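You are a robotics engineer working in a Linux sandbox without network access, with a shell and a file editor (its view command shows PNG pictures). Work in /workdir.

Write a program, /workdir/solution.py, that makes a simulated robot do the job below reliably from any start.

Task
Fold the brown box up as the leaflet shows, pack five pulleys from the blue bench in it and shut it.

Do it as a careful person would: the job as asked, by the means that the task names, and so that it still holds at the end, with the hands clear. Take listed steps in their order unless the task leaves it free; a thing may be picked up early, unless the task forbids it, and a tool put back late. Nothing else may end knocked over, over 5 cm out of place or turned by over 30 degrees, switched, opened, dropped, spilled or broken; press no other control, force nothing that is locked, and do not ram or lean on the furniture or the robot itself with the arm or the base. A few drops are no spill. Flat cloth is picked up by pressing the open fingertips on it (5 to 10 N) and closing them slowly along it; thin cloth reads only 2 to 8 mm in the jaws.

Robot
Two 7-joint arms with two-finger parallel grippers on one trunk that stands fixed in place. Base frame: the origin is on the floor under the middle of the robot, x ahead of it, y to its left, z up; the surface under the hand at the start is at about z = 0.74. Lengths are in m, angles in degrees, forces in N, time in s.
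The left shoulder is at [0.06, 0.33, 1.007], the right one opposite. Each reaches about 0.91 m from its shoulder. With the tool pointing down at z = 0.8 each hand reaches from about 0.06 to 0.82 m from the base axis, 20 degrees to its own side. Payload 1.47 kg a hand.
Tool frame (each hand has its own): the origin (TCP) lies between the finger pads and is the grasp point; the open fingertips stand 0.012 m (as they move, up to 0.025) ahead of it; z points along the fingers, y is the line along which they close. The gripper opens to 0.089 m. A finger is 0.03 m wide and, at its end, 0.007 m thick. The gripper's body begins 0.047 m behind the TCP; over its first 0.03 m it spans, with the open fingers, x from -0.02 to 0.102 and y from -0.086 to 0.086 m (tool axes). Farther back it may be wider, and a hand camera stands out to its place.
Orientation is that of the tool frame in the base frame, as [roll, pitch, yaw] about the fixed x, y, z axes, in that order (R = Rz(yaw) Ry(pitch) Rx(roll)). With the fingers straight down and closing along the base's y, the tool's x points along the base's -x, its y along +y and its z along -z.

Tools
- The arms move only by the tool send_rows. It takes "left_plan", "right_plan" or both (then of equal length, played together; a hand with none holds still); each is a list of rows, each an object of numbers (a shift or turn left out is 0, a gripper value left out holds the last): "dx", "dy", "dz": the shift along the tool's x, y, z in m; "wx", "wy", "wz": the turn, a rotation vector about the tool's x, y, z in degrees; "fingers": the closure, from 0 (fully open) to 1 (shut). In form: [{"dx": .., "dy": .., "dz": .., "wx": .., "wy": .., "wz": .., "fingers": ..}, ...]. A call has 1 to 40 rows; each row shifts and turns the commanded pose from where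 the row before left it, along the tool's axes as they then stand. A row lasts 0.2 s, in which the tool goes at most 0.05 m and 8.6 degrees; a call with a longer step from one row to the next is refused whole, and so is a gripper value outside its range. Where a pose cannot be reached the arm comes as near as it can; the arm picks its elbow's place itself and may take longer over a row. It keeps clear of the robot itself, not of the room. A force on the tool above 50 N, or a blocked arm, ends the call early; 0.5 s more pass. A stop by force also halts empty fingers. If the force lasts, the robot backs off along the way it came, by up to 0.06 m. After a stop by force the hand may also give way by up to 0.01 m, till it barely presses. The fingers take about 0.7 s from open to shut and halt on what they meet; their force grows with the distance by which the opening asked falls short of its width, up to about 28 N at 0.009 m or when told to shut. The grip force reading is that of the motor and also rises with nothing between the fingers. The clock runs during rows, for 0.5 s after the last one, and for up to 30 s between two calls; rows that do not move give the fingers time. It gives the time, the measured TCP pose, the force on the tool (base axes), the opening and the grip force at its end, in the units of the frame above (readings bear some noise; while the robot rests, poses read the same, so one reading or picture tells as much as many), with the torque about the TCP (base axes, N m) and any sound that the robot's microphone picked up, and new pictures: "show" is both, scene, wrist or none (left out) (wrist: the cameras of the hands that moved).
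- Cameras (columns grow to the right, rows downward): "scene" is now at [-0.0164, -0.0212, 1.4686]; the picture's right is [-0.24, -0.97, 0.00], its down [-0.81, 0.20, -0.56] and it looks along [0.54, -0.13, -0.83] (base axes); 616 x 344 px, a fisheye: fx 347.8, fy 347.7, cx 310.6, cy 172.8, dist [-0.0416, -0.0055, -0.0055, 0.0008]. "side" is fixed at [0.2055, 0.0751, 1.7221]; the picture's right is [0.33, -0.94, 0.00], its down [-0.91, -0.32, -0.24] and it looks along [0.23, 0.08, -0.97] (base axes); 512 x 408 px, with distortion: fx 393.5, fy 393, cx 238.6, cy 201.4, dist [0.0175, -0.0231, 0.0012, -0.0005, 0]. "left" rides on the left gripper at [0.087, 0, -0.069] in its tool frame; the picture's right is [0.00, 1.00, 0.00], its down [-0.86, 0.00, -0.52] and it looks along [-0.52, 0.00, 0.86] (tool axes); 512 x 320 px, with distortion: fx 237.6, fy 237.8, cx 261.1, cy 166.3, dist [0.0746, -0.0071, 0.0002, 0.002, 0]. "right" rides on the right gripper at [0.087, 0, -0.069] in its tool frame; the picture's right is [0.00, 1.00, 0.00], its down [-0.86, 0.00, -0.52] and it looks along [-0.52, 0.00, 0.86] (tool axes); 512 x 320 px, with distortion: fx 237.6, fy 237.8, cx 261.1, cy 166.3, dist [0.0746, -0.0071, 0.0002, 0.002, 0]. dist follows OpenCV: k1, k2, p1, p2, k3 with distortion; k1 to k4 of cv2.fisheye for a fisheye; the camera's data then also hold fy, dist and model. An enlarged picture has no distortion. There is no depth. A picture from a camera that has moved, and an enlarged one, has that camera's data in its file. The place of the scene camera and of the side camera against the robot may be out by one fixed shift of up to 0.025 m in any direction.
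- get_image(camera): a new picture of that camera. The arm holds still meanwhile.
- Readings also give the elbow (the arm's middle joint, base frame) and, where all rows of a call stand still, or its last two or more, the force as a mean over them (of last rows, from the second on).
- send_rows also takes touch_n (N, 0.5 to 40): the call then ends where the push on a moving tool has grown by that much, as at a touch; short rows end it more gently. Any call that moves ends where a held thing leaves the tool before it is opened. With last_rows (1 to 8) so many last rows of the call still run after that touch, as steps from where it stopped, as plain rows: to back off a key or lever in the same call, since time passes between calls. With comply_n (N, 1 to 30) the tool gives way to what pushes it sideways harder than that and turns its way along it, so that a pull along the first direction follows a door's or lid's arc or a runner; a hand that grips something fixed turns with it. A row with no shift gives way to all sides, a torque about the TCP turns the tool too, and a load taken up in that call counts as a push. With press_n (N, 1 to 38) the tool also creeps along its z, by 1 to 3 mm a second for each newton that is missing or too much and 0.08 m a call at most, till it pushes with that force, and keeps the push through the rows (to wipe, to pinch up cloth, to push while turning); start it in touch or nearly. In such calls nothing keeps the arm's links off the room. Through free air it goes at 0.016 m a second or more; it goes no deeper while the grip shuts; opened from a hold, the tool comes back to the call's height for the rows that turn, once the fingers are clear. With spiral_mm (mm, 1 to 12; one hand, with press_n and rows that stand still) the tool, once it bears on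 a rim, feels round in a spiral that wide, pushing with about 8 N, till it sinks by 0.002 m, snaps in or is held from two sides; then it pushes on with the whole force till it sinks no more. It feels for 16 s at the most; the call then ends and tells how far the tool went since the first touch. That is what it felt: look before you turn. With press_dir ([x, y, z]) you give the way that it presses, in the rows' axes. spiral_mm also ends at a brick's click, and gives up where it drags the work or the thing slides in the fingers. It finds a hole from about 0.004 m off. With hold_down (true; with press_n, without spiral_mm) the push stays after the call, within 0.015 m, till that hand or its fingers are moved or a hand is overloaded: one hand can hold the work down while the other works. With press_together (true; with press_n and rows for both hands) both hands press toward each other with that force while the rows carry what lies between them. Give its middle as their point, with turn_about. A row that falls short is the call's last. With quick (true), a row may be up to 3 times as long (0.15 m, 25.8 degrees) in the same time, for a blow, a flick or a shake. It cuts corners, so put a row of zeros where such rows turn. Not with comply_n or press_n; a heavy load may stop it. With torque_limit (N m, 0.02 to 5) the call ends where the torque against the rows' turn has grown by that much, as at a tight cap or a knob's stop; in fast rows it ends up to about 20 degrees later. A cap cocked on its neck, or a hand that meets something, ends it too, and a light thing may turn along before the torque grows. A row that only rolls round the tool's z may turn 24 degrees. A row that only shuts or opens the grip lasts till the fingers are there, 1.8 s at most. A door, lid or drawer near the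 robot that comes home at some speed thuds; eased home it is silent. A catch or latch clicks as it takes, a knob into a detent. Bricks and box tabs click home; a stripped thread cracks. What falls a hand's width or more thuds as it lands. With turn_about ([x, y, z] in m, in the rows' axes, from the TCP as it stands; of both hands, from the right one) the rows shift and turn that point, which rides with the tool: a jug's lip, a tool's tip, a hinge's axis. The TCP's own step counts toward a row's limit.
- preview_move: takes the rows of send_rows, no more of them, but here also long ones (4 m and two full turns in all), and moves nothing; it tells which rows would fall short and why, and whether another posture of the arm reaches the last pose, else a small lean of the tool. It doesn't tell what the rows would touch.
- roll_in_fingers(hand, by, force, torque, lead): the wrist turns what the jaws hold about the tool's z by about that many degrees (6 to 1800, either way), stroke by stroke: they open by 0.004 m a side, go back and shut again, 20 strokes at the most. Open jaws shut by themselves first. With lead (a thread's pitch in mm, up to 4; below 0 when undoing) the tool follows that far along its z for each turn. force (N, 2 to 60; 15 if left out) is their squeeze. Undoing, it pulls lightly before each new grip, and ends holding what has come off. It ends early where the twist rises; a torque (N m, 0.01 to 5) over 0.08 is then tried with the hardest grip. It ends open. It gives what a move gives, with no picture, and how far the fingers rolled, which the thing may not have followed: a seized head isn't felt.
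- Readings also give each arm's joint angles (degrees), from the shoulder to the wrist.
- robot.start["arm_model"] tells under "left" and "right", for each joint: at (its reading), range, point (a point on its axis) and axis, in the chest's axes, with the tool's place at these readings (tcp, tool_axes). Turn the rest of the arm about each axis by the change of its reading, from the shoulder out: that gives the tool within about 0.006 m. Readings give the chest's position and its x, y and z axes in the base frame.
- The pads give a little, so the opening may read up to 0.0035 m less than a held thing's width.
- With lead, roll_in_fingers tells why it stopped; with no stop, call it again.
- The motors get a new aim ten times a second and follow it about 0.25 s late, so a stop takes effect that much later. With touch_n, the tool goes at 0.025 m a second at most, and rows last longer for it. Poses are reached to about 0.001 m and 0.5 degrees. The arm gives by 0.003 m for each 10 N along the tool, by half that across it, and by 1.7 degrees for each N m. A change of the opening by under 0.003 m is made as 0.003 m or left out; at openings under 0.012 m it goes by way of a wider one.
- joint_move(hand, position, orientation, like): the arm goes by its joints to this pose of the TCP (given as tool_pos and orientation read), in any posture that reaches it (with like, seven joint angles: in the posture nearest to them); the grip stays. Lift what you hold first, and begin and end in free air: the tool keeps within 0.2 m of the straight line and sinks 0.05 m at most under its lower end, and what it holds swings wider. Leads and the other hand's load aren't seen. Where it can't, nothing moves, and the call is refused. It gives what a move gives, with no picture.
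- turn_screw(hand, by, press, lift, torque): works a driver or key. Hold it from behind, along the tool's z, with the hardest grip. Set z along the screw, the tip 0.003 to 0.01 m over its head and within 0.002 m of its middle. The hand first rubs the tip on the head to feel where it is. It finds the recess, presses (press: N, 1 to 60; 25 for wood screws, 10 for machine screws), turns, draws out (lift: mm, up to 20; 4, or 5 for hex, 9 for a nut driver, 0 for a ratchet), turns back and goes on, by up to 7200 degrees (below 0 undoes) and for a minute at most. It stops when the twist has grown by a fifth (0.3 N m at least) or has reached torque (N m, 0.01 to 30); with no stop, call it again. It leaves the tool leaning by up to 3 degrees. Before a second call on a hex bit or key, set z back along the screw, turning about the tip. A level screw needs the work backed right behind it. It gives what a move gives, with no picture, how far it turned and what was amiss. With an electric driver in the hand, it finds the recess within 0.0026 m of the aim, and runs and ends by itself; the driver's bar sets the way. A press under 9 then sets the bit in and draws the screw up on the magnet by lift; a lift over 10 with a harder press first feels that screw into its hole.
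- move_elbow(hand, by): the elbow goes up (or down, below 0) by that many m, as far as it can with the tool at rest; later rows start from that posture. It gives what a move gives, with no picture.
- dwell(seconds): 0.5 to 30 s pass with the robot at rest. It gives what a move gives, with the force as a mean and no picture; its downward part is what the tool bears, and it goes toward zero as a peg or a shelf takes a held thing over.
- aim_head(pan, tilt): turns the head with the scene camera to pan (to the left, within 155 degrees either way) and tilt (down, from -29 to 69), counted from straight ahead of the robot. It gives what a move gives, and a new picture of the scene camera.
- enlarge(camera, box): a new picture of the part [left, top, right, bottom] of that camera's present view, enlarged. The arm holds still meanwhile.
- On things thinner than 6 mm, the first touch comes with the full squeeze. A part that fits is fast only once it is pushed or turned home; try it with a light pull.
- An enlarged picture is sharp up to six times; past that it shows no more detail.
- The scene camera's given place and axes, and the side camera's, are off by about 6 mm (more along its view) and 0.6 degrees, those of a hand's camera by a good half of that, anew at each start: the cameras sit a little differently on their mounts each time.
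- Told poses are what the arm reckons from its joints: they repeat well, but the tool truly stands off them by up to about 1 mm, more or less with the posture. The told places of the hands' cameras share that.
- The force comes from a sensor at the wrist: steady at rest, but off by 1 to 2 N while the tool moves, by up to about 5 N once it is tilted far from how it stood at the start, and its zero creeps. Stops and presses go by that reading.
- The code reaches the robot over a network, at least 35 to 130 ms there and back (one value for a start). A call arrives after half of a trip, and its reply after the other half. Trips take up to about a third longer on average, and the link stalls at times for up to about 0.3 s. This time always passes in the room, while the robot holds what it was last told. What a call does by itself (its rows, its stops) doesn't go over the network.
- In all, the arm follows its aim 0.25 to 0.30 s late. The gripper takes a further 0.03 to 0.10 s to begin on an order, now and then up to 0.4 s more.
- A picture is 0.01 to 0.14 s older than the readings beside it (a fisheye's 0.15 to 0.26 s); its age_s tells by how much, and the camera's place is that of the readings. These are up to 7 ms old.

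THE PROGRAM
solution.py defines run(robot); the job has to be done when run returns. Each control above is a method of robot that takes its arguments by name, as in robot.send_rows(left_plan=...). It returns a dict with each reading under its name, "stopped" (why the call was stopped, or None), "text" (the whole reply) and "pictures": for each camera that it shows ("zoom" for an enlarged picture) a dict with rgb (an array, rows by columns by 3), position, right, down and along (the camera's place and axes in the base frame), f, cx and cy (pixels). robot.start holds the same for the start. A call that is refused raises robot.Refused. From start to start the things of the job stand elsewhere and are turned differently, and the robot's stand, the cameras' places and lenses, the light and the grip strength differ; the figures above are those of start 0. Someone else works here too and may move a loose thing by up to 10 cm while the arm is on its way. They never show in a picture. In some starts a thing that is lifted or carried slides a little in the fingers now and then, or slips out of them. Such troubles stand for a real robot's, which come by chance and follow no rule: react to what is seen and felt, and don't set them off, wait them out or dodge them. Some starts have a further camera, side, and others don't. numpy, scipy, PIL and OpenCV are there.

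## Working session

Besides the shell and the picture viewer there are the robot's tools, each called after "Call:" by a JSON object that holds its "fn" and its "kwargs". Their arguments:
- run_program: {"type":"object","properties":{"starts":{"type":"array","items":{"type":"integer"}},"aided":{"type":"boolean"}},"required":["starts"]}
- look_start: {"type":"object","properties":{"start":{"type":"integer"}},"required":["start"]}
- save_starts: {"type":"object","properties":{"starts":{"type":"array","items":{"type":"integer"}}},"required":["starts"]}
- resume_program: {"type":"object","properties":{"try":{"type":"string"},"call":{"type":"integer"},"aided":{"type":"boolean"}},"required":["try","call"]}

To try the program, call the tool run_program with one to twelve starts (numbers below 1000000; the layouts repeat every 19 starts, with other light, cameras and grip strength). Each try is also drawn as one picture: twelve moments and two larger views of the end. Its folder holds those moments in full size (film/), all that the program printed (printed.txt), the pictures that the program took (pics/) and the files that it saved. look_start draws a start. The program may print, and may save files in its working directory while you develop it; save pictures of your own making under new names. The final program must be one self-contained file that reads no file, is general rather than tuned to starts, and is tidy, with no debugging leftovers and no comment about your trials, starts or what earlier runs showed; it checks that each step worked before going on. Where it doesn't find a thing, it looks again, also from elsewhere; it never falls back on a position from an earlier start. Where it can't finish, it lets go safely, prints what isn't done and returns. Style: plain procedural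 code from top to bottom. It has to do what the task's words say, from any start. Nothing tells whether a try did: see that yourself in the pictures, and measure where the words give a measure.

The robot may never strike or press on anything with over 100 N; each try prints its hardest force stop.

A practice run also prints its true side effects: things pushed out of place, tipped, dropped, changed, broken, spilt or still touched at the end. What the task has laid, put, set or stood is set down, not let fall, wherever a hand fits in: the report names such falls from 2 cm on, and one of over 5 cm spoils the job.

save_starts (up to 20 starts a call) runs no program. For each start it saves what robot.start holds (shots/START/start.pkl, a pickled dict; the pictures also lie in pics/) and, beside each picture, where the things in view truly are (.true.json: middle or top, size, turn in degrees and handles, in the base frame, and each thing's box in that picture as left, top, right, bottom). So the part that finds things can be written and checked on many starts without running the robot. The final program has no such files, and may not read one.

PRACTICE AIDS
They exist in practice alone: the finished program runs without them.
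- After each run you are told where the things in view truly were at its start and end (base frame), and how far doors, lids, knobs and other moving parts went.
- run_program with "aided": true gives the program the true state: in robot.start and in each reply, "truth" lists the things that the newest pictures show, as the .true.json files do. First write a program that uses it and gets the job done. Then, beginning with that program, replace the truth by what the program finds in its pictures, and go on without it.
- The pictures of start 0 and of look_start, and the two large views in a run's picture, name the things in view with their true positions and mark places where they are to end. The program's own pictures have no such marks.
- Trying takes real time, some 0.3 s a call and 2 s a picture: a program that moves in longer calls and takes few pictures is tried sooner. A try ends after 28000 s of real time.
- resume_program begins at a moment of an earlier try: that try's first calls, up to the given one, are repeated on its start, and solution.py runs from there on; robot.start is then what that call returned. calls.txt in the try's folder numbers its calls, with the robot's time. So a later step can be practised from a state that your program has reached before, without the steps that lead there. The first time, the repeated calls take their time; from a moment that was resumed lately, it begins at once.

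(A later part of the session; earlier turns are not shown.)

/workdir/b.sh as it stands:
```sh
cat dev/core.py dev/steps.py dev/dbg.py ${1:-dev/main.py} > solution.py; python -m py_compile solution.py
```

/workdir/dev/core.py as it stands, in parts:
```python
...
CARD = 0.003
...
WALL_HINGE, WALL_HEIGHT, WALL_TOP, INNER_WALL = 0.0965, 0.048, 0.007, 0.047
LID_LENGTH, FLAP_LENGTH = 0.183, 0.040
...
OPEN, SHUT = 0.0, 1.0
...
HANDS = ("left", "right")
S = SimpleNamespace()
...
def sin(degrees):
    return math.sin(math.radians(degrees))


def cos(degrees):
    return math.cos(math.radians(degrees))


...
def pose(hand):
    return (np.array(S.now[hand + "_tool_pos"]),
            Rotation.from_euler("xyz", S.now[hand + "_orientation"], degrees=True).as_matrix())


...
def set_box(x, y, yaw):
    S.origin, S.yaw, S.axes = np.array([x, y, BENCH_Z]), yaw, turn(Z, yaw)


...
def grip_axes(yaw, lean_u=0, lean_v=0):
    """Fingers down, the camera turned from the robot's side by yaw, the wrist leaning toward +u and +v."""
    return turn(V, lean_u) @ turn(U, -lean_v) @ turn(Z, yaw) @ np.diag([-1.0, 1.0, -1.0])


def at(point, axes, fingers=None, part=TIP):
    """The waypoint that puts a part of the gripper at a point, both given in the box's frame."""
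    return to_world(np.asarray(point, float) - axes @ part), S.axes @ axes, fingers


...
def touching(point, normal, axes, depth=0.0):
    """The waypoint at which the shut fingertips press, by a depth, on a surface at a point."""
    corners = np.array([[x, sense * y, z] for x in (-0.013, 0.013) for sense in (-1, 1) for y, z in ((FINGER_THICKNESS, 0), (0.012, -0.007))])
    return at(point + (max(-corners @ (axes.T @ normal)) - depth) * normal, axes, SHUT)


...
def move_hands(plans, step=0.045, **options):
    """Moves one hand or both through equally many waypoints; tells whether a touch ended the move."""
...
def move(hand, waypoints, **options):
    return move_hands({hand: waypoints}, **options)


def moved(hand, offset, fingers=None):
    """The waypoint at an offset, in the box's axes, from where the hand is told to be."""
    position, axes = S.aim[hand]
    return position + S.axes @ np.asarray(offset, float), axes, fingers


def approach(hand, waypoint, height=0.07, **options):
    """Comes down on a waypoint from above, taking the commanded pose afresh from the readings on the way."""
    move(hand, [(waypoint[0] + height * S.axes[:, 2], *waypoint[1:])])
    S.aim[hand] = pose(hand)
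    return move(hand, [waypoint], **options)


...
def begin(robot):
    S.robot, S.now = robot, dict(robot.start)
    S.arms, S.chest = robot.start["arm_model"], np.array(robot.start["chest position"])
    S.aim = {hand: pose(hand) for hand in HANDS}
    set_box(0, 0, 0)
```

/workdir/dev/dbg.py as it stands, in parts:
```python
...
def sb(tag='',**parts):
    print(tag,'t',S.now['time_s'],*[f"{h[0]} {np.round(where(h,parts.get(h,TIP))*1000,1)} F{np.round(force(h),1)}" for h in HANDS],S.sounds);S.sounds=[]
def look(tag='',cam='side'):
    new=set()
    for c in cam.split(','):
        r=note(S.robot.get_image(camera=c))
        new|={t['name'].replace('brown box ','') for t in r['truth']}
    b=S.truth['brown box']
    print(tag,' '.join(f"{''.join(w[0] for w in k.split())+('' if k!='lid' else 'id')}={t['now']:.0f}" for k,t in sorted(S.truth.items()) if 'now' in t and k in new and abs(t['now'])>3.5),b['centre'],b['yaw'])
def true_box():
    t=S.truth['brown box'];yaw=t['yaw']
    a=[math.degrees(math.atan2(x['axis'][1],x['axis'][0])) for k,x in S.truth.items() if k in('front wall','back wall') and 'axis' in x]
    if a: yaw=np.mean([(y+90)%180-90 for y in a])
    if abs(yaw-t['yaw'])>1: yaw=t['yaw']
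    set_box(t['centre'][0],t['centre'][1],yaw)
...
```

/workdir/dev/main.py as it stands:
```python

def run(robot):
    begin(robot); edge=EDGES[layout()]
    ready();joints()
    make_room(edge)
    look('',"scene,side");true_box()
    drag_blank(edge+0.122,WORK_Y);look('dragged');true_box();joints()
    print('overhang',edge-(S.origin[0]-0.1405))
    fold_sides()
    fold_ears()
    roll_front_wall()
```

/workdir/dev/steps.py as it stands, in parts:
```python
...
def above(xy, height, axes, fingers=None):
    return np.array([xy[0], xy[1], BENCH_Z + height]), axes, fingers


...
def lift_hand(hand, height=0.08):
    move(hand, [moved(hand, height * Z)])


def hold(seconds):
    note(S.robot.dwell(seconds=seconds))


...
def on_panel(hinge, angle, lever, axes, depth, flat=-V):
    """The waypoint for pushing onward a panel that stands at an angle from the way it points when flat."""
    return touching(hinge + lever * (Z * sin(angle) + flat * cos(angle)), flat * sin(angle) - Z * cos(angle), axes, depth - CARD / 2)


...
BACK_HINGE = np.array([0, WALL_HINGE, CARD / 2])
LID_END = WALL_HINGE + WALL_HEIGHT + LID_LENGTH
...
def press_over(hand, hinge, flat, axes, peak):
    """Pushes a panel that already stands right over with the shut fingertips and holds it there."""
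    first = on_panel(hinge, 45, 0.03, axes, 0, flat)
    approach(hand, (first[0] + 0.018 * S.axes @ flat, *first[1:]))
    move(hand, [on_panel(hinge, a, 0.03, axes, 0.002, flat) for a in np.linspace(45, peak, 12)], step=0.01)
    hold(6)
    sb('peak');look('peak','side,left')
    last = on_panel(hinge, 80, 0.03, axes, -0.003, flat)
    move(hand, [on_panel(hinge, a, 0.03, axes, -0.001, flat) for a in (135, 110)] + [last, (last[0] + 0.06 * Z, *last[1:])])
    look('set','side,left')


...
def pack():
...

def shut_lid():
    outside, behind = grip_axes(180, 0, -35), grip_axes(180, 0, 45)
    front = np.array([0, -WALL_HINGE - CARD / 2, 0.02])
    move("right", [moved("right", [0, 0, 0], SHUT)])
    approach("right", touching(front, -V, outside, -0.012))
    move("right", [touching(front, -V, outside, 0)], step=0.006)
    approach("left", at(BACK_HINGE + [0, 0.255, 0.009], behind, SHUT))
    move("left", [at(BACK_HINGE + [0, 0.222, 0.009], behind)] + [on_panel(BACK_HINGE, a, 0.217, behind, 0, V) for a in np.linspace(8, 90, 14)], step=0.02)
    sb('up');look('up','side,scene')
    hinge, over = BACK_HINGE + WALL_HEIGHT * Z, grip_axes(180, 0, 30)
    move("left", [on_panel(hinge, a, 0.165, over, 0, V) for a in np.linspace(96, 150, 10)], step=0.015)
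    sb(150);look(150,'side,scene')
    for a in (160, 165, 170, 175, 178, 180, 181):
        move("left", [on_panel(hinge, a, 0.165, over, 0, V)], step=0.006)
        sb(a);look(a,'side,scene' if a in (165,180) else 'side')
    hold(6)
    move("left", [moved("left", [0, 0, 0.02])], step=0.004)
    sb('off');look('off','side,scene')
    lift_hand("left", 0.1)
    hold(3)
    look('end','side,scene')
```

Call:
{"fn": "resume_program", "kwargs": {"try": "044_start0", "call": 414, "aided": true}}

```text
start 0: the program ran to its end; ended at 576 s after 20 calls; force stops 0; side effects: parts box front is still touched; picture: runs/045_start0/film.png
truly, at the start (base frame, m): brown box middle [0.485, 0.201, 0.741], turned 1.0 degrees; pulley middle [0.38, -0.144, 0.749], turned -88.0 degrees; brown box inside top [0.485, 0.203, 0.743], turned 1.0 degrees; pulley middle [0.361, -0.007, 0.749], turned -87.0 degrees; pulley middle [0.502, -0.148, 0.749], turned -13.0 degrees; pulley middle [0.45, -0.025, 0.749], turned -40.0 degrees; pulley middle [0.542, -0.063, 0.749], turned 5.0 degrees; brown box left side middle [0.369, 0.2, 0.741], turned to 0.0 degrees (shut 90.0, open 0.0); brown box inner wall middle [0.487, 0.026, 0.741], turned to 0.0 degrees (shut 90.0, open 0.0); brown box left front ear middle [0.371, 0.077, 0.741], turned to -0.0 degrees (shut 90.0, open 0.0); brown box front wall middle [0.486, 0.081, 0.741], turned to -0.0 degrees (shut 90.0, open 0.0); brown box left back ear middle [0.368, 0.32, 0.741], turned to 0.0 degrees (shut 90.0, open 0.0); brown box back wall middle [0.483, 0.322, 0.741], turned to -0.0 degrees (shut 90.0, open 0.0); brown box wall top middle [0.487, 0.053, 0.741], turned to -0.0 degrees (shut 90.0, open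 0.0); brown box right side middle [0.601, 0.203, 0.741], turned to 0.0 degrees (shut 90.0, open 0.0); brown box right front ear middle [0.602, 0.08, 0.741], turned to -0.0 degrees (shut 90.0, open 0.0)
truly, at the end (base frame, m): brown box middle [0.399, 0.105, 0.742], turned 1.0 degrees; pulley middle [0.45, 0.063, 0.752], turned -86.0 degrees; brown box inside top [0.399, 0.107, 0.743], turned 1.0 degrees; pulley middle [0.399, 0.104, 0.752], turned -65.0 degrees; pulley middle [0.351, 0.062, 0.752], turned 86.0 degrees; pulley middle [0.449, 0.148, 0.752], turned -88.0 degrees; pulley middle [0.349, 0.145, 0.752], turned 8.0 degrees; brown box front wall middle [0.401, 0.008, 0.766], turned to 89.4 degrees (shut 90.0, open 0.0); brown box wall top middle [0.401, 0.011, 0.789], turned to 94.9 degrees (shut 90.0, open 0.0); brown box inner wall middle [0.401, 0.015, 0.765], turned to 84.2 degrees (shut 90.0, open 0.0); brown box lid flap middle [0.399, 0.157, 0.946], turned to 94.5 degrees (shut 90.0, open 0.0); brown box left side middle [0.308, 0.103, 0.766], turned to 90.2 degrees (shut 90.0, open 0.0); brown box right side middle [0.491, 0.106, 0.766], turned to 89.8 degrees (shut 90.0, open 0.0); brown box lid middle [0.398, 0.203, 0.866], turned to 56.3 degrees (shut 90.0, open 0.0); brown box left lid wing middle [0.312, 0.183, 0.864], turned to 94.2 degrees (shut 90.0, open 0.0); brown box right lid wing middle [0.484, 0.186, 0.864], turned to 93.3 degrees (shut 90.0, open 0.0)
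truly, parts that move: brown box left side turns from 90 (shut) to 0 (open) degrees: 0 at the start, 0 to 90.2 on the way, 90.2 at the end; brown box inner wall turns from 90 (shut) to 0 (open) degrees: 0 at the start, 0 to 84.4 on the way, 84.2 at the end; brown box left front ear turns from 90 (shut) to 0 (open) degrees: -0 at the start, -0 to -0 on the way, -0 at the end; brown box front wall turns from 90 (shut) to 0 (open) degrees: -0 at the start, -0 to 89.5 on the way, 89.4 at the end; brown box left back ear turns from 90 (shut) to 0 (open) degrees: 0 at the start, 0 to 90.1 on the way, 87.3 at the end; brown box back wall turns from 90 (shut) to 0 (open) degrees: -0 at the start, -0 to 90.6 on the way, 51.5 at the end; brown box wall top turns from 90 (shut) to 0 (open) degrees: -0 at the start, -0 to 95.1 on the way, 94.9 at the end; brown box right side turns from 90 (shut) to 0 (open) degrees: 0 at the start, 0 to 89.8 on the way, 89.8 at the end
, 0.0], 'pivot': [0.401, 0.008, 0.741], 'now': 89.4, 'shut_open': [90.0, 0.0]}
wall top {'centre': [0.401, 0.011, 0.789], 'moves': 'turns', 'axis': [-1.0, -0.02, 0.0], 'pivot': [0.401, 0.008, 0.789], 'now': 94.9, 'shut_open': [90.0, 0.0]}
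inner wall {'centre': [0.401, 0.015, 0.765], 'handles': [[0.401, 0.016, 0.75]], 'moves': 'turns', 'axis': [-1.0, -0.02, 0.0], 'pivot': [0.401, 0.015, 0.789], 'now': 84.2, 'shut_open': [90.0, 0.0]}
lid flap {'centre': [0.401, 0.02, 0.763], 'handles': [[0.401, 0.022, 0.751]], 'moves': 'turns', 'axis': [1.0, 0.02, 0.0], 'pivot': [0.401, 0.018, 0.783], 'now': 94.7, 'shut_open': [90.0, 0.0]}
lid {'centre': [0.399, 0.109, 0.786], 'moves': 'turns', 'axis': [1.0, 0.02, 0.0], 'pivot': [0.398, 0.201, 0.789], 'now': 91.6, 'shut_open': [90.0, 0.0]}
left lid wing {'centre': [0.314, 0.105, 0.767], 'handles': [[0.315, 0.095, 0.754]], 'moves': 'turns', 'axis': [0.02, -1.0, -0.04], 'pivot': [0.312, 0.108, 0.786], 'now': 94.2, 'shut_open': [90.0, 0.0]}
right lid wing {'centre': [0.485, 0.108, 0.767], 'handles': [[0.484, 0.098, 0.754]], 'moves': 'turns', 'axis': [-0.02, 1.0, 0.04], 'pivot': [0.486, 0.111, 0.786], 'now': 93.4, 'shut_open': [90.0, 0.0]}
left side {'centre': [0.308, 0.103, 0.766], 'moves': 'turns', 'axis': [-0.02, 1.0, 0.0], 'pivot': [0.308, 0.103, 0.741], 'now': 90.2, 'shut_open': [90.0, 0.0]}
right side {'centre': [0.491, 0.106, 0.766], 'moves': 'turns', 'axis': [0.02, -1.0, 0.0], 'pivot': [0.491, 0.106, 0.741], 'now': 89.8, 'shut_open': [90.0, 0.0]}
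back wall {'centre': [0.398, 0.201, 0.766], 'moves': 'turns', 'axis': [1.0, 0.02, 0.0], 'pivot': [0.398, 0.201, 0.741], 'now': 90.6, 'shut_open': [90.0, 0.0]}
left back ear {'centre': [0.333, 0.197, 0.765], 'handles': [[0.354, 0.197, 0.756]], 'moves': 'turns', 'axis': [0.0, 0.0, -1.0], 'pivot': [0.306, 0.197, 0.766], 'now': 90.1, 'shut_open': [90.0, 0.0]}
right back ear {'centre': [0.462, 0.199, 0.766], 'handles': [[0.442, 0.199, 0.761]], 'moves': 'turns', 'axis': [0.0, 0.0, 1.0], 'pivot': [0.489, 0.2, 0.766], 'now': 90.1, 'shut_open': [90.0, 0.0]}
leaflet {'centre': [0.779, 0.279, 0.873], 'size': [0.42, 0.193, 0.265], 'yaw': -99.0, 'tilt': 0, 'foot_top_z': [0.74, 1.005]}
off t 570.7 l [ -1.2 -70.1  72.5] F[-0.8  0.2 -0.3] r [  -2.1 -104.7   19.7] F[-0.2 -0.2  0.3] []
off bw=87 fw=89 iw=84 lbe=89 llw=94 ls=90 lid=86 lf=94 rbe=89 rlw=93 rs=90 wt=95 [0.399, 0.105, 0.741] 1.0
end bw=52 fw=89 iw=84 lbe=87 llw=94 ls=90 lid=56 lf=94 rbe=87 rlw=93 rs=90 wt=95 [0.399, 0.105, 0.742] 1.0
```

```bash
cd /workdir && cut -c1-330 runs/045_start0/printed.txt | head -60
```

```text
 bw=90 fw=89 iw=84 lbe=90 llw=94 ls=90 lid=90 lf=94 rbe=90 rlw=93 rs=90 wt=95 [0.399, 0.105, 0.742] 1.0
0 t 557.6 l [ -1.5 -69.8  48.4] F[-0.4  0.2  0.2] r [  -2.1 -104.7   19.7] F[ 0.1 -0.2  0.5] []
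0 bw=90 fw=89 iw=84 lbe=90 llw=94 ls=90 lid=91 lf=94 rbe=90 rlw=93 rs=90 wt=95 [0.399, 0.105, 0.742] 1.0
1 t 558.6 l [ -1.5 -69.6  46.8] F[-1.7  0.7  3.7] r [  -2.2 -104.7   19.7] F[-0.  -0.2  0.3] []
1 bw=90 fw=89 iw=84 lbe=90 llw=94 ls=90 lid=92 lf=94 rbe=90 rlw=93 rs=90 wt=95 [0.399, 0.105, 0.741] 1.0
2 t 559.6 l [ -1.4 -69.5  46.5] F[-3.4  1.8  9. ] r [  -2.2 -104.7   19.8] F[-0.  -0.2  0.4] []
2 bw=90 fw=89 iw=84 lbe=90 llw=94 ls=90 lid=92 lf=94 rbe=90 rlw=93 rs=90 wt=95 [0.399, 0.105, 0.741] 1.0
3 t 560.5 l [ -1.2 -69.9  45.7] F[-5.8  2.9 15.3] r [  -2.3 -104.7   19.8] F[-0.  -0.2  0.5] []
3 bw=90 fw=89 iw=84 lbe=90 llw=94 ls=90 lid=92 lf=95 rbe=90 rlw=93 rs=90 wt=95 [0.399, 0.105, 0.741] 1.0
4 t 561.5 l [ -1.2 -69.9  45.4] F[-8.7  5.  23.4] r [  -2.4 -104.7   19.9] F[-0.  -0.3  0.4] []
4 bw=91 fw=89 iw=84 lbe=90 llw=94 ls=90 lid=92 lf=95 rbe=90 rlw=93 rs=90 wt=95 [0.399, 0.105, 0.741] 1.0
taken
brown box {'centre': [0.399, 0.105, 0.741], 'size': [0.183, 0.193, 0.003], 'yaw': 1.0, 'tilt': 0, 'foot_top_z': [0.74, 0.743]}
pulley {'centre': [0.349, 0.145, 0.752], 'size': [0.05, 0.05, 0.018], 'yaw': 8.0, 'tilt': 0, 'foot_top_z': [0.743, 0.761]}
inside {'top': [0.399, 0.107, 0.743], 'size': [0.156, 0.156], 'yaw': 1.0}
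front wall {'centre': [0.401, 0.008, 0.766], 'moves': 'turns', 'axis': [-1.0, -0.02, 0.0], 'pivot': [0.401, 0.008, 0.741], 'now': 89.4, 'shut_open': [90.0, 0.0]}
wall top {'centre': [0.401, 0.011, 0.789], 'moves': 'turns', 'axis': [-1.0, -0.02, 0.0], 'pivot': [0.401, 0.008, 0.789], 'now': 94.9, 'shut_open': [90.0, 0.0]}
inner wall {'centre': [0.401, 0.015, 0.765], 'handles': [[0.401, 0.016, 0.75]], 'moves': 'turns', 'axis': [-1.0, -0.02, 0.0], 'pivot': [0.401, 0.015, 0.789], 'now': 84.2, 'shut_open': [90.0, 0.0]}
lid flap {'centre': [0.401, 0.02, 0.763], 'handles': [[0.401, 0.022, 0.751]], 'moves': 'turns', 'axis': [1.0, 0.02, 0.0], 'pivot': [0.401, 0.018, 0.783], 'now': 94.7, 'shut_open': [90.0, 0.0]}
lid {'centre': [0.399, 0.109, 0.786], 'moves': 'turns', 'axis': [1.0, 0.02, 0.0], 'pivot': [0.398, 0.201, 0.789], 'now': 91.6, 'shut_open': [90.0, 0.0]}
left lid wing {'centre': [0.314, 0.105, 0.767], 'handles': [[0.315, 0.095, 0.754]], 'moves': 'turns', 'axis': [0.02, -1.0, -0.04], 'pivot': [0.312, 0.108, 0.786], 'now': 94.2, 'shut_open': [90.0, 0.0]}
right lid wing {'centre': [0.485, 0.108, 0.767], 'handles': [[0.484, 0.098, 0.754]], 'moves': 'turns', 'axis': [-0.02, 1.0, 0.04], 'pivot': [0.486, 0.111, 0.786], 'now': 93.4, 'shut_open': [90.0, 0.0]}
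left side {'centre': [0.308, 0.103, 0.766], 'moves': 'turns', 'axis': [-0.02, 1.0, 0.0], 'pivot': [0.308, 0.103, 0.741], 'now': 90.2, 'shut_open': [90.0, 0.0]}
right side {'centre': [0.491, 0.106, 0.766], 'moves': 'turns', 'axis': [0.02, -1.0, 0.0], 'pivot': [0.491, 0.106, 0.741], 'now': 89.8, 'shut_open': [90.0, 0.0]}
back wall {'centre': [0.398, 0.201, 0.766], 'moves': 'turns', 'axis': [1.0, 0.02, 0.0], 'pivot': [0.398, 0.201, 0.741], 'now': 90.6, 'shut_open': [90.0, 0.0]}
left back ear {'centre': [0.333, 0.197, 0.765], 'handles': [[0.354, 0.197, 0.756]], 'moves': 'turns', 'axis': [0.0, 0.0, -1.0], 'pivot': [0.306, 0.197, 0.766], 'now': 90.1, 'shut_open': [90.0, 0.0]}
right back ear {'centre': [0.462, 0.199, 0.766], 'handles': [[0.442, 0.199, 0.761]], 'moves': 'turns', 'axis': [0.0, 0.0, 1.0], 'pivot': [0.489, 0.2, 0.766], 'now': 90.1, 'shut_open': [90.0, 0.0]}
leaflet {'centre': [0.779, 0.279, 0.873], 'size': [0.42, 0.193, 0.265], 'yaw': -99.0, 'tilt': 0, 'foot_top_z': [0.74, 1.005]}
off t 570.7 l [ -1.2 -70.1  72.5] F[-0.8  0.2 -0.3] r [  -2.1 -104.7   19.7] F[-0.2 -0.2  0.3] []
off bw=87 fw=89 iw=84 lbe=89 llw=94 ls=90 lid=86 lf=94 rbe=89 rlw=93 rs=90 wt=95 [0.399, 0.105, 0.741] 1.0
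end bw=52 fw=89 iw=84 lbe=87 llw=94 ls=90 lid=56 lf=94 rbe=87 rlw=93 rs=90 wt=95 [0.399, 0.105, 0.742] 1.0
```

```bash
cd /workdir
grep -n "dwell" runs/043_start0/calls.txt | tail -4; sed -n '325,345p' runs/043_start0/calls.txt | tr '\n' ';'
python - <<'E'
s=open('/workdir/dev/steps.py').read()
i=s.index('def shut_lid')
s=s[:i]+'''LID_HINGE = BACK_HINGE + WALL_HEIGHT * Z


def on_flap(lid, flap, lever, axes, depth):
    hinge = LID_HINGE + LID_LENGTH * (Z * cos(lid) - V * sin(lid))
    return on_panel(hinge, 90 + lid + flap, lever, axes, depth, V)


def lift_lid():
    outside, behind = grip_axes(180, 0, -35), grip_axes(180, 0, 45)
    move("right", [at([0, -0.16, 0.14], outside, SHUT)])
    approach("left", at(BACK_HINGE + [0, 0.255, 0.009], behind, SHUT))
    move("left", [at(BACK_HINGE + [0, 0.222, 0.009], behind)] + [on_panel(BACK_HINGE, a, 0.217, behind, 0, V) for a in np.linspace(8, 90, 14)], step=0.02)
    move("left", [on_panel(LID_HINGE, a, 0.158, behind, 0, V) for a in np.linspace(96, 152, 10)], step=0.015)
    sb('over');look('over','side,scene')


def shut_lid():
    outside, behind = grip_axes(180, 0, -35), grip_axes(180, 0, 45)
    approach("right", on_flap(62, 64, 0.02, outside, 0), 0.04)
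    sb('flap');look('flap','side,scene')
    back = np.array([0, WALL_HINGE + CARD / 2, 0.035])
    move("left", [moved("left", [0, 0.02, 0.03]), touching(back + 0.07 * Z, V, behind, -0.03), touching(back, V, behind, -0.025)])
    sb('left off');look('left off','side,scene')
    move("left", [touching(back, V, behind, 0.001)], step=0.006)
    sb('backed');look('backed','side,scene')
    for lid, flap, depth in ((63, 80, 0.002), (66, 100, 0.005), (72, 102, 0.005), (77, 102, 0.005), (80, 100, 0.005), (82, 98, 0.004)):
        move("right", [on_flap(lid, flap, 0.02, outside, depth)], step=0.004)
        sb((lid,flap));look((lid,flap),'side,scene')
    hold(5)
    move("right", [moved("right", [0, -0.015, 0])], step=0.004)
    sb('off');look('off','side,scene')
    move("right", [moved("right", [0, 0, 0.05]), at([0, -0.072, 0.11], outside)])
    look('above','side,scene')
    move("right", [at([0, -0.072, 0.047], outside)], touch_n=6)
    sb('home');look('home','side,scene')
    hold(6)
    move("right", [moved("right", [0, 0, 0.02])], step=0.004)
    look('off','side,scene')
    move("left", [moved("left", [0, 0.02, 0])], step=0.004)
    move_hands({"left": [moved("left", [0, 0.05, 0.1])], "right": [moved("right", [0, -0.1, 0.1])]})
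    look('free','side,scene')
    hold(20)
    look('end','side,scene')
'''
open('/workdir/dev/steps.py','w').write(s)
E
```

```text
294:294 392.6 s dwell
324:324 435.2 s dwell
333:333 451.6 s dwell
342:342 466.2 s dwell
325 435.3 s get_image;326 435.4 s get_image;327 437.1 s send_rows;328 437.2 s get_image;329 437.3 s get_image;330 439.9 s send_rows;331 441.8 s send_rows;332 445.0 s send_rows;333 451.6 s dwell;334 451.7 s get_image;335 451.9 s get_image;336 453.7 s send_rows;337 453.8 s get_image;338 453.9 s get_image;339 455.4 s send_rows;340 456.4 s send_rows;341 459.6 s send_rows;342 466.2 s dwell;343 466.4 s get_image;344 466.5 s get_image;345 468.3 s send_rows;
```

```bash
cd /workdir && sed -i 's/for a in (135, 110)\] + \[last/for a in (135, 110) if a < peak] + [last/' dev/steps.py && cat > dev/m2.py <<'E'

def run(robot):
    begin(robot); look('',"side,scene");set_box(0.401,0.113,1.0)
    press_over("left", np.array([0, LID_END, CARD / 2]), V, grip_axes(180, 0, 25), 105)
    move("left", [moved("left", [0, 0.06, 0.08])])
    lift_hand("right", 0.1)
    look('free','side,scene');true_box()
    pack()
    lift_lid()
    shut_lid()
E
sh b.sh dev/m2.py
```

```text
(no output)
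```

Call:
{"fn": "resume_program", "kwargs": {"try": "043_start0", "call": 338, "aided": true}}

```text
start 0: the program crashed; ended at 478 s after 20 calls; force stops 1, the hardest at 50 N; side effects: none; picture: runs/046_start0/film.png
truly, at the start (base frame, m): brown box middle [0.485, 0.201, 0.741], turned 1.0 degrees; pulley middle [0.38, -0.144, 0.749], turned -88.0 degrees; brown box inside top [0.485, 0.203, 0.743], turned 1.0 degrees; pulley middle [0.361, -0.007, 0.749], turned -87.0 degrees; pulley middle [0.502, -0.148, 0.749], turned -13.0 degrees; pulley middle [0.45, -0.025, 0.749], turned -40.0 degrees; pulley middle [0.542, -0.063, 0.749], turned 5.0 degrees; brown box left side middle [0.369, 0.2, 0.741], turned to 0.0 degrees (shut 90.0, open 0.0); brown box inner wall middle [0.487, 0.026, 0.741], turned to 0.0 degrees (shut 90.0, open 0.0); brown box left front ear middle [0.371, 0.077, 0.741], turned to -0.0 degrees (shut 90.0, open 0.0); brown box front wall middle [0.486, 0.081, 0.741], turned to -0.0 degrees (shut 90.0, open 0.0); brown box left back ear middle [0.368, 0.32, 0.741], turned to 0.0 degrees (shut 90.0, open 0.0); brown box back wall middle [0.483, 0.322, 0.741], turned to -0.0 degrees (shut 90.0, open 0.0); brown box wall top middle [0.487, 0.053, 0.741], turned to -0.0 degrees (shut 90.0, open 0.0); brown box right side middle [0.601, 0.203, 0.741], turned to 0.0 degrees (shut 90.0, open 0.0); brown box right front ear middle [0.602, 0.08, 0.741], turned to -0.0 degrees (shut 90.0, open 0.0)
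truly, at the end (base frame, m): brown box middle [0.398, 0.105, 0.741], turned 1.0 degrees; pulley middle [0.322, -0.21, 0.749], turned -87.0 degrees; brown box inside top [0.398, 0.107, 0.743], turned 1.0 degrees; pulley middle [0.59, -0.14, 0.749], turned -40.0 degrees; pulley middle [0.549, -0.219, 0.749], turned 85.0 degrees; pulley middle [0.38, -0.144, 0.749], turned -88.0 degrees; pulley middle [0.502, -0.148, 0.749], turned -13.0 degrees; brown box lid flap middle [0.389, 0.437, 0.792], turned to 59.9 degrees (shut 90.0, open 0.0); brown box lid middle [0.392, 0.34, 0.761], turned to -1.2 degrees (shut 90.0, open 0.0); brown box left lid wing middle [0.306, 0.338, 0.78], turned to 94.3 degrees (shut 90.0, open 0.0); brown box right lid wing middle [0.478, 0.342, 0.78], turned to 93.4 degrees (shut 90.0, open 0.0); brown box front wall middle [0.4, 0.008, 0.766], turned to 89.4 degrees (shut 90.0, open 0.0); brown box wall top middle [0.4, 0.011, 0.789], turned to 94.7 degrees (shut 90.0, open 0.0); brown box inner wall middle [0.4, 0.015, 0.765], turned to 84.4 degrees (shut 90.0, open 0.0); brown box right side middle [0.489, 0.107, 0.766], turned to 89.8 degrees (shut 90.0, open 0.0); brown box back wall middle [0.395, 0.225, 0.745], turned to 9.0 degrees (shut 90.0, open 0.0)
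truly, parts that move: brown box left side turns from 90 (shut) to 0 (open) degrees: 0 at the start, 0 to 90.3 on the way, 90.2 at the end; brown box inner wall turns from 90 (shut) to 0 (open) degrees: 0 at the start, 0 to 84.4 on the way, 84.4 at the end; brown box left front ear turns from 90 (shut) to 0 (open) degrees: -0 at the start, -0 to 89.6 on the way, 89.6 at the end; brown box front wall turns from 90 (shut) to 0 (open) degrees: -0 at the start, -0 to 89.5 on the way, 89.4 at the end; brown box left back ear turns from 90 (shut) to 0 (open) degrees: 0 at the start, 0 to 85.6 on the way, 85.4 at the end; brown box back wall turns from 90 (shut) to 0 (open) degrees: -0 at the start, -0 to 86.6 on the way, 9 at the end; brown box wall top turns from 90 (shut) to 0 (open) degrees: -0 at the start, -0 to 94.8 on the way, 94.7 at the end; brown box right side turns from 90 (shut) to 0 (open) degrees: 0 at the start, 0 to 89.8 on the way, 89.8 at the end
 bw=8 lbe=86 llw=94 ls=90 lf=39 rbe=86 rlw=93 rs=90 [0.401, 0.113, 0.755] 1.0
peak t 466.5 l [ -0.1 323.8  31.7] F[-0.1  3.2 -1.3] r [ -1.9 195.5  10.3] F[ 1.5  4.3 35.1] []
peak bw=8 lbe=85 llw=94 ls=90 lf=104 rbe=86 rlw=93 rs=90 [0.401, 0.113, 0.755] 1.0
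set bw=8 lbe=85 llw=94 ls=90 lf=60 rbe=86 rlw=93 rs=90 [0.401, 0.113, 0.755] 1.0
free bw=9 lbe=85 llw=94 ls=90 lf=60 rbe=86 rlw=93 rs=90 [0.398, 0.105, 0.741] 1.0
[array([ 0.322, -0.21 ]), array([ 0.591, -0.139]), array([ 0.549, -0.219]), array([ 0.38 , -0.144]), array([ 0.502, -0.148])]
Traceback (most recent call last):
  File "solution.py", line 720, in run
    pack()
    ~~~~^^
  File "solution.py", line 614, in pack
    move("right", [above(pulley, 0.10, axes, 0.2), above(pulley, 0.025, axes)])
    ~~~~^^^^^^^^^^^^^^^^^^^^^^^^^^^^^^^^^^^^^^^^^^^^^^^^^^^^^^^^^^^^^^^^^^^^^^^
  File "solution.py", line 162, in move
    return move_hands({hand: waypoints}, **options)
  File "solution.py", line 154, in move_hands
    raise Failed(short[0] if short else reply["stopped"])
<run_path>.Failed: stopped in row 7 (right hand): the force on the tool passed its limit at 50 N (the readings are from after the stop); the commanded pose is now the measured one
```

```bash
cd /workdir && sed 's/fw=.. iw=.. //; s/l[bf]e=.. //g; s/r[bf]e=.. //g; s/[lr]s=.. //g; s/wt=.. //' runs/046_start0/printed.txt | grep -v '^gap\|^True' | head -24
```

```text
 bw=8 llw=94 lf=39 rlw=93 [0.401, 0.113, 0.755] 1.0
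peak t 466.5 l [ -0.1 323.8  31.7] F[-0.1  3.2 -1.3] r [ -1.9 195.5  10.3] F[ 1.5  4.3 35.1] []
peak bw=8 llw=94 lf=104 rlw=93 [0.401, 0.113, 0.755] 1.0
set bw=8 llw=94 lf=60 rlw=93 [0.401, 0.113, 0.755] 1.0
free bw=9 llw=94 lf=60 rlw=93 [0.398, 0.105, 0.741] 1.0
[array([ 0.322, -0.21 ]), array([ 0.591, -0.139]), array([ 0.549, -0.219]), array([ 0.38 , -0.144]), array([ 0.502, -0.148])]
Traceback (most recent call last):
  File "solution.py", line 720, in run
    pack()
    ~~~~^^
  File "solution.py", line 614, in pack
    move("right", [above(pulley, 0.10, axes, 0.2), above(pulley, 0.025, axes)])
    ~~~~^^^^^^^^^^^^^^^^^^^^^^^^^^^^^^^^^^^^^^^^^^^^^^^^^^^^^^^^^^^^^^^^^^^^^^^
  File "solution.py", line 162, in move
    return move_hands({hand: waypoints}, **options)
  File "solution.py", line 154, in move_hands
    raise Failed(short[0] if short else reply["stopped"])
<run_path>.Failed: stopped in row 7 (right hand): the force on the tool passed its limit at 50 N (the readings are from after the stop); the commanded pose is now the measured one
```

```bash
cd /workdir && python - <<'E'
s=open('/workdir/dev/steps.py').read()
s=s.replace('''    move(hand, [moved(hand, height * Z)])
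''','''    move(hand, [moved(hand, height * Z)])
    S.aim[hand] = pose(hand)
''')
s=s.replace('''        move("right", [above(pulley, 0.10, axes, 0.2), above(pulley, 0.025, axes)])
''','''        move("right", [above(pulley, 0.10, axes, 0.2)])
        print(approach("right", above(pulley, 0.026, axes), 0.025, touch_n=6))
''')
open('/workdir/dev/steps.py','w').write(s)
E
cat > dev/m2.py <<'E'

def run(robot):
    begin(robot); look('',"side,scene");true_box()
    S.aim={h:pose(h) for h in HANDS}
    pack()
    lift_lid()
    shut_lid()
E
sh b.sh dev/m2.py; tail -12 runs/046_start0/calls.txt | tr '\n' ';'
cat > q.sh <<'E'
sed 's/fw=.. iw=.. //; s/l[bf]e=.. //g; s/r[bf]e=.. //g; s/[lr]s=.. //g; s/wt=.. //' runs/$1_*/printed.txt | grep -v '^gap\|^True\|^False'
E
```

```text
347 468.0 s send_rows;348 468.3 s get_image;349 468.4 s get_image;350 469.6 s send_rows;351 470.9 s send_rows;352 471.0 s get_image;353 471.1 s get_image;354 474.2 s send_rows;355 475.2 s send_rows;356 475.4 s get_image;357 475.5 s get_image;358 477.7 s send_rows;
```

Call:
{"fn": "resume_program", "kwargs": {"try": "046_start0", "call": 353, "aided": true}}

```text
start 0: the program ran to its end; ended at 619 s after 104 calls; force stops 0; side effects: none; picture: runs/047_start0/film.png
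truly, at the start (base frame, m): brown box middle [0.485, 0.201, 0.741], turned 1.0 degrees; pulley middle [0.38, -0.144, 0.749], turned -88.0 degrees; brown box inside top [0.485, 0.203, 0.743], turned 1.0 degrees; pulley middle [0.361, -0.007, 0.749], turned -87.0 degrees; pulley middle [0.502, -0.148, 0.749], turned -13.0 degrees; pulley middle [0.45, -0.025, 0.749], turned -40.0 degrees; pulley middle [0.542, -0.063, 0.749], turned 5.0 degrees; brown box left side middle [0.369, 0.2, 0.741], turned to 0.0 degrees (shut 90.0, open 0.0); brown box inner wall middle [0.487, 0.026, 0.741], turned to 0.0 degrees (shut 90.0, open 0.0); brown box left front ear middle [0.371, 0.077, 0.741], turned to -0.0 degrees (shut 90.0, open 0.0); brown box front wall middle [0.486, 0.081, 0.741], turned to -0.0 degrees (shut 90.0, open 0.0); brown box left back ear middle [0.368, 0.32, 0.741], turned to 0.0 degrees (shut 90.0, open 0.0); brown box back wall middle [0.483, 0.322, 0.741], turned to -0.0 degrees (shut 90.0, open 0.0); brown box wall top middle [0.487, 0.053, 0.741], turned to -0.0 degrees (shut 90.0, open 0.0); brown box right side middle [0.601, 0.203, 0.741], turned to 0.0 degrees (shut 90.0, open 0.0); brown box right front ear middle [0.602, 0.08, 0.741], turned to -0.0 degrees (shut 90.0, open 0.0)
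truly, at the end (base frame, m): brown box middle [0.399, 0.102, 0.741], turned 2.0 degrees; brown box inside top [0.399, 0.103, 0.743], turned 2.0 degrees; brown box back wall middle [0.396, 0.199, 0.766], turned to 87.5 degrees (shut 90.0, open 0.0); brown box wall top middle [0.402, 0.008, 0.789], turned to 94.7 degrees (shut 90.0, open 0.0); brown box right back ear middle [0.46, 0.197, 0.766], turned to 89.4 degrees (shut 90.0, open 0.0); brown box left back ear middle [0.331, 0.193, 0.765], turned to 89.4 degrees (shut 90.0, open 0.0); brown box front wall middle [0.402, 0.005, 0.766], turned to 89.4 degrees (shut 90.0, open 0.0); brown box inner wall middle [0.402, 0.012, 0.765], turned to 84.4 degrees (shut 90.0, open 0.0); brown box lid flap middle [0.401, 0.017, 0.763], turned to 85.1 degrees (shut 90.0, open 0.0); brown box lid middle [0.398, 0.109, 0.786], turned to 94.5 degrees (shut 90.0, open 0.0); brown box left lid wing middle [0.313, 0.104, 0.767], turned to 93.6 degrees (shut 90.0, open 0.0); brown box right lid wing middle [0.485, 0.109, 0.767], turned to 92.6 degrees (shut 90.0, open 0.0); brown box left side middle [0.307, 0.099, 0.766], turned to 90.2 degrees (shut 90.0, open 0.0); brown box right side middle [0.49, 0.105, 0.766], turned to 89.8 degrees (shut 90.0, open 0.0); leaflet middle [0.779, 0.279, 0.873], turned -99.0 degrees
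truly, parts that move: brown box left side turns from 90 (shut) to 0 (open) degrees: 0 at the start, 0 to 90.2 on the way, 90.2 at the end; brown box inner wall turns from 90 (shut) to 0 (open) degrees: 0 at the start, 0 to 84.4 on the way, 84.4 at the end; brown box left front ear turns from 90 (shut) to 0 (open) degrees: -0 at the start, -0 to -0 on the way, -0 at the end; brown box front wall turns from 90 (shut) to 0 (open) degrees: -0 at the start, -0 to 89.4 on the way, 89.4 at the end; brown box left back ear turns from 90 (shut) to 0 (open) degrees: 0 at the start, 0 to 90 on the way, 89.4 at the end; brown box back wall turns from 90 (shut) to 0 (open) degrees: -0 at the start, -0 to 90.5 on the way, 87.5 at the end; brown box wall top turns from 90 (shut) to 0 (open) degrees: -0 at the start, -0 to 94.8 on the way, 94.7 at the end; brown box right side turns from 90 (shut) to 0 (open) degrees: 0 at the start, 0 to 89.8 on the way, 89.8 at the end
.8] F[ 0.6 -1.3  1.7] []
flap bw=88 iw=84 lbe=90 llw=94 ls=90 lid=66 lf=62 rlw=93 wt=95 [0.398, 0.099, 0.741] 2.0
left off t 562.8 l [ -0.1 127.6  34.3] F[-0.2 -0.2 -0.7] r [ -0.7 -81.9 125.5] F[-1.1 -1.   1.5] []
left off bw=87 lbe=89 llw=94 ls=90 lid=66 lf=62 rlw=93 wt=95 [0.398, 0.099, 0.741] 2.0
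backed t 564.7 l [ -0.6 100.6  33.9] F[-0.4  0.  -0.4] r [ -0.7 -81.9 125.5] F[-0.  -0.2  1. ] []
backed bw=87 lbe=89 llw=94 ls=90 lid=66 lf=62 rlw=93 wt=95 [0.398, 0.099, 0.741] 2.0
(63, 80) t 566.0 l [ -0.2 101.1  34.1] F[-0.1  1.2 -1.5] r [ -0.2 -81.  118.4] F[ 0.  -2.7  2. ] []
(63, 80) bw=84 lbe=89 llw=94 ls=90 lid=71 lf=66 rlw=93 wt=95 [0.399, 0.1, 0.741] 2.0
(66, 100) t 567.7 l [ -0.  102.9  34.2] F[-0.5  5.  -0.6] r [  0.7 -79.3 105.4] F[-0.6 -7.8  3.6] []
(66, 100) bw=85 fw=89 iw=84 lbe=89 llw=94 ls=90 lid=74 lf=92 rlw=93 rs=90 wt=95 [0.399, 0.103, 0.741] 2.0
(72, 102) t 569.6 l [  0.1 103.3  34.3] F[-0.5  6.  -0.6] r [  1.  -83.7  86.8] F[ 0.4 -7.6  2.7] []
(72, 102) bw=86 fw=89 iw=84 lbe=89 llw=94 ls=90 lid=79 lf=93 rlw=93 rs=90 wt=95 [0.399, 0.104, 0.741] 2.0
(77, 102) t 571.3 l [  0.1 103.2  34.3] F[-0.3  5.8 -0.7] r [  0.8 -87.3  71. ] F[ 0.4 -6.4  1.7] []
(77, 102) bw=86 fw=89 iw=84 lbe=89 llw=94 ls=90 lid=83 lf=92 rlw=93 rs=90 wt=95 [0.399, 0.104, 0.741] 2.0
(80, 100) t 572.8 l [  0.1 103.   34.4] F[-0.2  5.1 -0.6] r [  0.8 -88.8  61.2] F[ 0.3 -6.8  1.5] []
(80, 100) bw=87 fw=89 iw=84 lbe=89 llw=94 ls=90 lid=86 lf=91 rlw=93 rs=90 wt=95 [0.399, 0.104, 0.741] 2.0
(82, 98) t 574.1 l [  0.1 102.6  34.4] F[-0.5  4.5 -0.1] r [  0.4 -89.9  55.3] F[ 1.3 -4.6  1.1] []
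(82, 98) bw=87 fw=89 iw=84 lbe=89 llw=94 ls=90 lid=87 lf=90 rlw=93 rs=90 wt=95 [0.399, 0.104, 0.741] 2.0
off t 581.4 l [ -0.2 101.   34.2] F[ 0.1  1.  -1. ] r [  -0.9 -102.8   55.5] F[-0.  -0.3  0.3] []
off bw=87 fw=89 iw=84 lbe=89 llw=94 ls=90 lid=88 lf=90 rlw=93 rs=90 wt=95 [0.399, 0.102, 0.741] 2.0
above bw=87 fw=89 iw=84 lbe=89 llw=94 ls=90 lid=88 lf=90 rlw=93 rs=90 wt=95 [0.399, 0.102, 0.741] 2.0
home t 586.3 l [ -0.2 100.8  34.2] F[-0.4 -0.1 -0.9] r [ -0.8 -72.5  47.3] F[-0.4 -0.1  1.5] []
home bw=88 fw=89 iw=84 lbe=89 llw=94 ls=90 lid=94 lf=85 rlw=93 rs=90 wt=95 [0.399, 0.102, 0.741] 2.0
off bw=88 fw=89 iw=84 lbe=89 llw=94 ls=90 lid=94 lf=85 rlw=93 rs=90 wt=95 [0.399, 0.102, 0.741] 2.0
free bw=88 fw=89 iw=84 lbe=89 llw=94 ls=90 lid=94 lf=85 rlw=93 rs=90 wt=95 [0.399, 0.102, 0.741] 2.0
end bw=88 fw=89 iw=84 lbe=89 llw=94 ls=90 lid=94 lf=85 rlw=93 rs=90 wt=95 [0.399, 0.102, 0.741] 2.0
```

```bash
cd /workdir && sh q.sh 047 | head -22
```

```text
 bw=9 llw=94 lf=60 rlw=93 [0.398, 0.105, 0.741] 1.0
[array([ 0.322, -0.21 ]), array([ 0.591, -0.139]), array([ 0.549, -0.219]), array([ 0.38 , -0.144]), array([ 0.502, -0.148])]
packed bw=9 fw=89 llw=94 lf=60 rlw=93 [0.398, 0.105, 0.741] 1.0
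over t 558.4 l [  0.2 -41.8 126.1] F[-0.2  0.6  0.1] r [  -0.2 -159.5  140.2] F[-0.  -0.3  0.4] []
over bw=90 iw=84 llw=94 lid=60 lf=60 rlw=93 [0.398, 0.097, 0.741] 1.0
flap t 560.6 l [ -0.  -42.1 126.1] F[-0.2  0.  -0.6] r [ -0.3 -81.8 125.8] F[ 0.6 -1.3  1.7] []
flap bw=88 iw=84 llw=94 lid=66 lf=62 rlw=93 [0.398, 0.099, 0.741] 2.0
left off t 562.8 l [ -0.1 127.6  34.3] F[-0.2 -0.2 -0.7] r [ -0.7 -81.9 125.5] F[-1.1 -1.   1.5] []
left off bw=87 llw=94 lid=66 lf=62 rlw=93 [0.398, 0.099, 0.741] 2.0
backed t 564.7 l [ -0.6 100.6  33.9] F[-0.4  0.  -0.4] r [ -0.7 -81.9 125.5] F[-0.  -0.2  1. ] []
backed bw=87 llw=94 lid=66 lf=62 rlw=93 [0.398, 0.099, 0.741] 2.0
(63, 80) t 566.0 l [ -0.2 101.1  34.1] F[-0.1  1.2 -1.5] r [ -0.2 -81.  118.4] F[ 0.  -2.7  2. ] []
(63, 80) bw=84 llw=94 lid=71 lf=66 rlw=93 [0.399, 0.1, 0.741] 2.0
(66, 100) t 567.7 l [ -0.  102.9  34.2] F[-0.5  5.  -0.6] r [  0.7 -79.3 105.4] F[-0.6 -7.8  3.6] []
(66, 100) bw=85 llw=94 lid=74 lf=92 rlw=93 [0.399, 0.103, 0.741] 2.0
(72, 102) t 569.6 l [  0.1 103.3  34.3] F[-0.5  6.  -0.6] r [  1.  -83.7  86.8] F[ 0.4 -7.6  2.7] []
(72, 102) bw=86 llw=94 lid=79 lf=93 rlw=93 [0.399, 0.104, 0.741] 2.0
(77, 102) t 571.3 l [  0.1 103.2  34.3] F[-0.3  5.8 -0.7] r [  0.8 -87.3  71. ] F[ 0.4 -6.4  1.7] []
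(77, 102) bw=86 llw=94 lid=83 lf=92 rlw=93 [0.399, 0.104, 0.741] 2.0
(80, 100) t 572.8 l [  0.1 103.   34.4] F[-0.2  5.1 -0.6] r [  0.8 -88.8  61.2] F[ 0.3 -6.8  1.5] []
(80, 100) bw=87 llw=94 lid=86 lf=91 rlw=93 [0.399, 0.104, 0.741] 2.0
(82, 98) t 574.1 l [  0.1 102.6  34.4] F[-0.5  4.5 -0.1] r [  0.4 -89.9  55.3] F[ 1.3 -4.6  1.1] []
```

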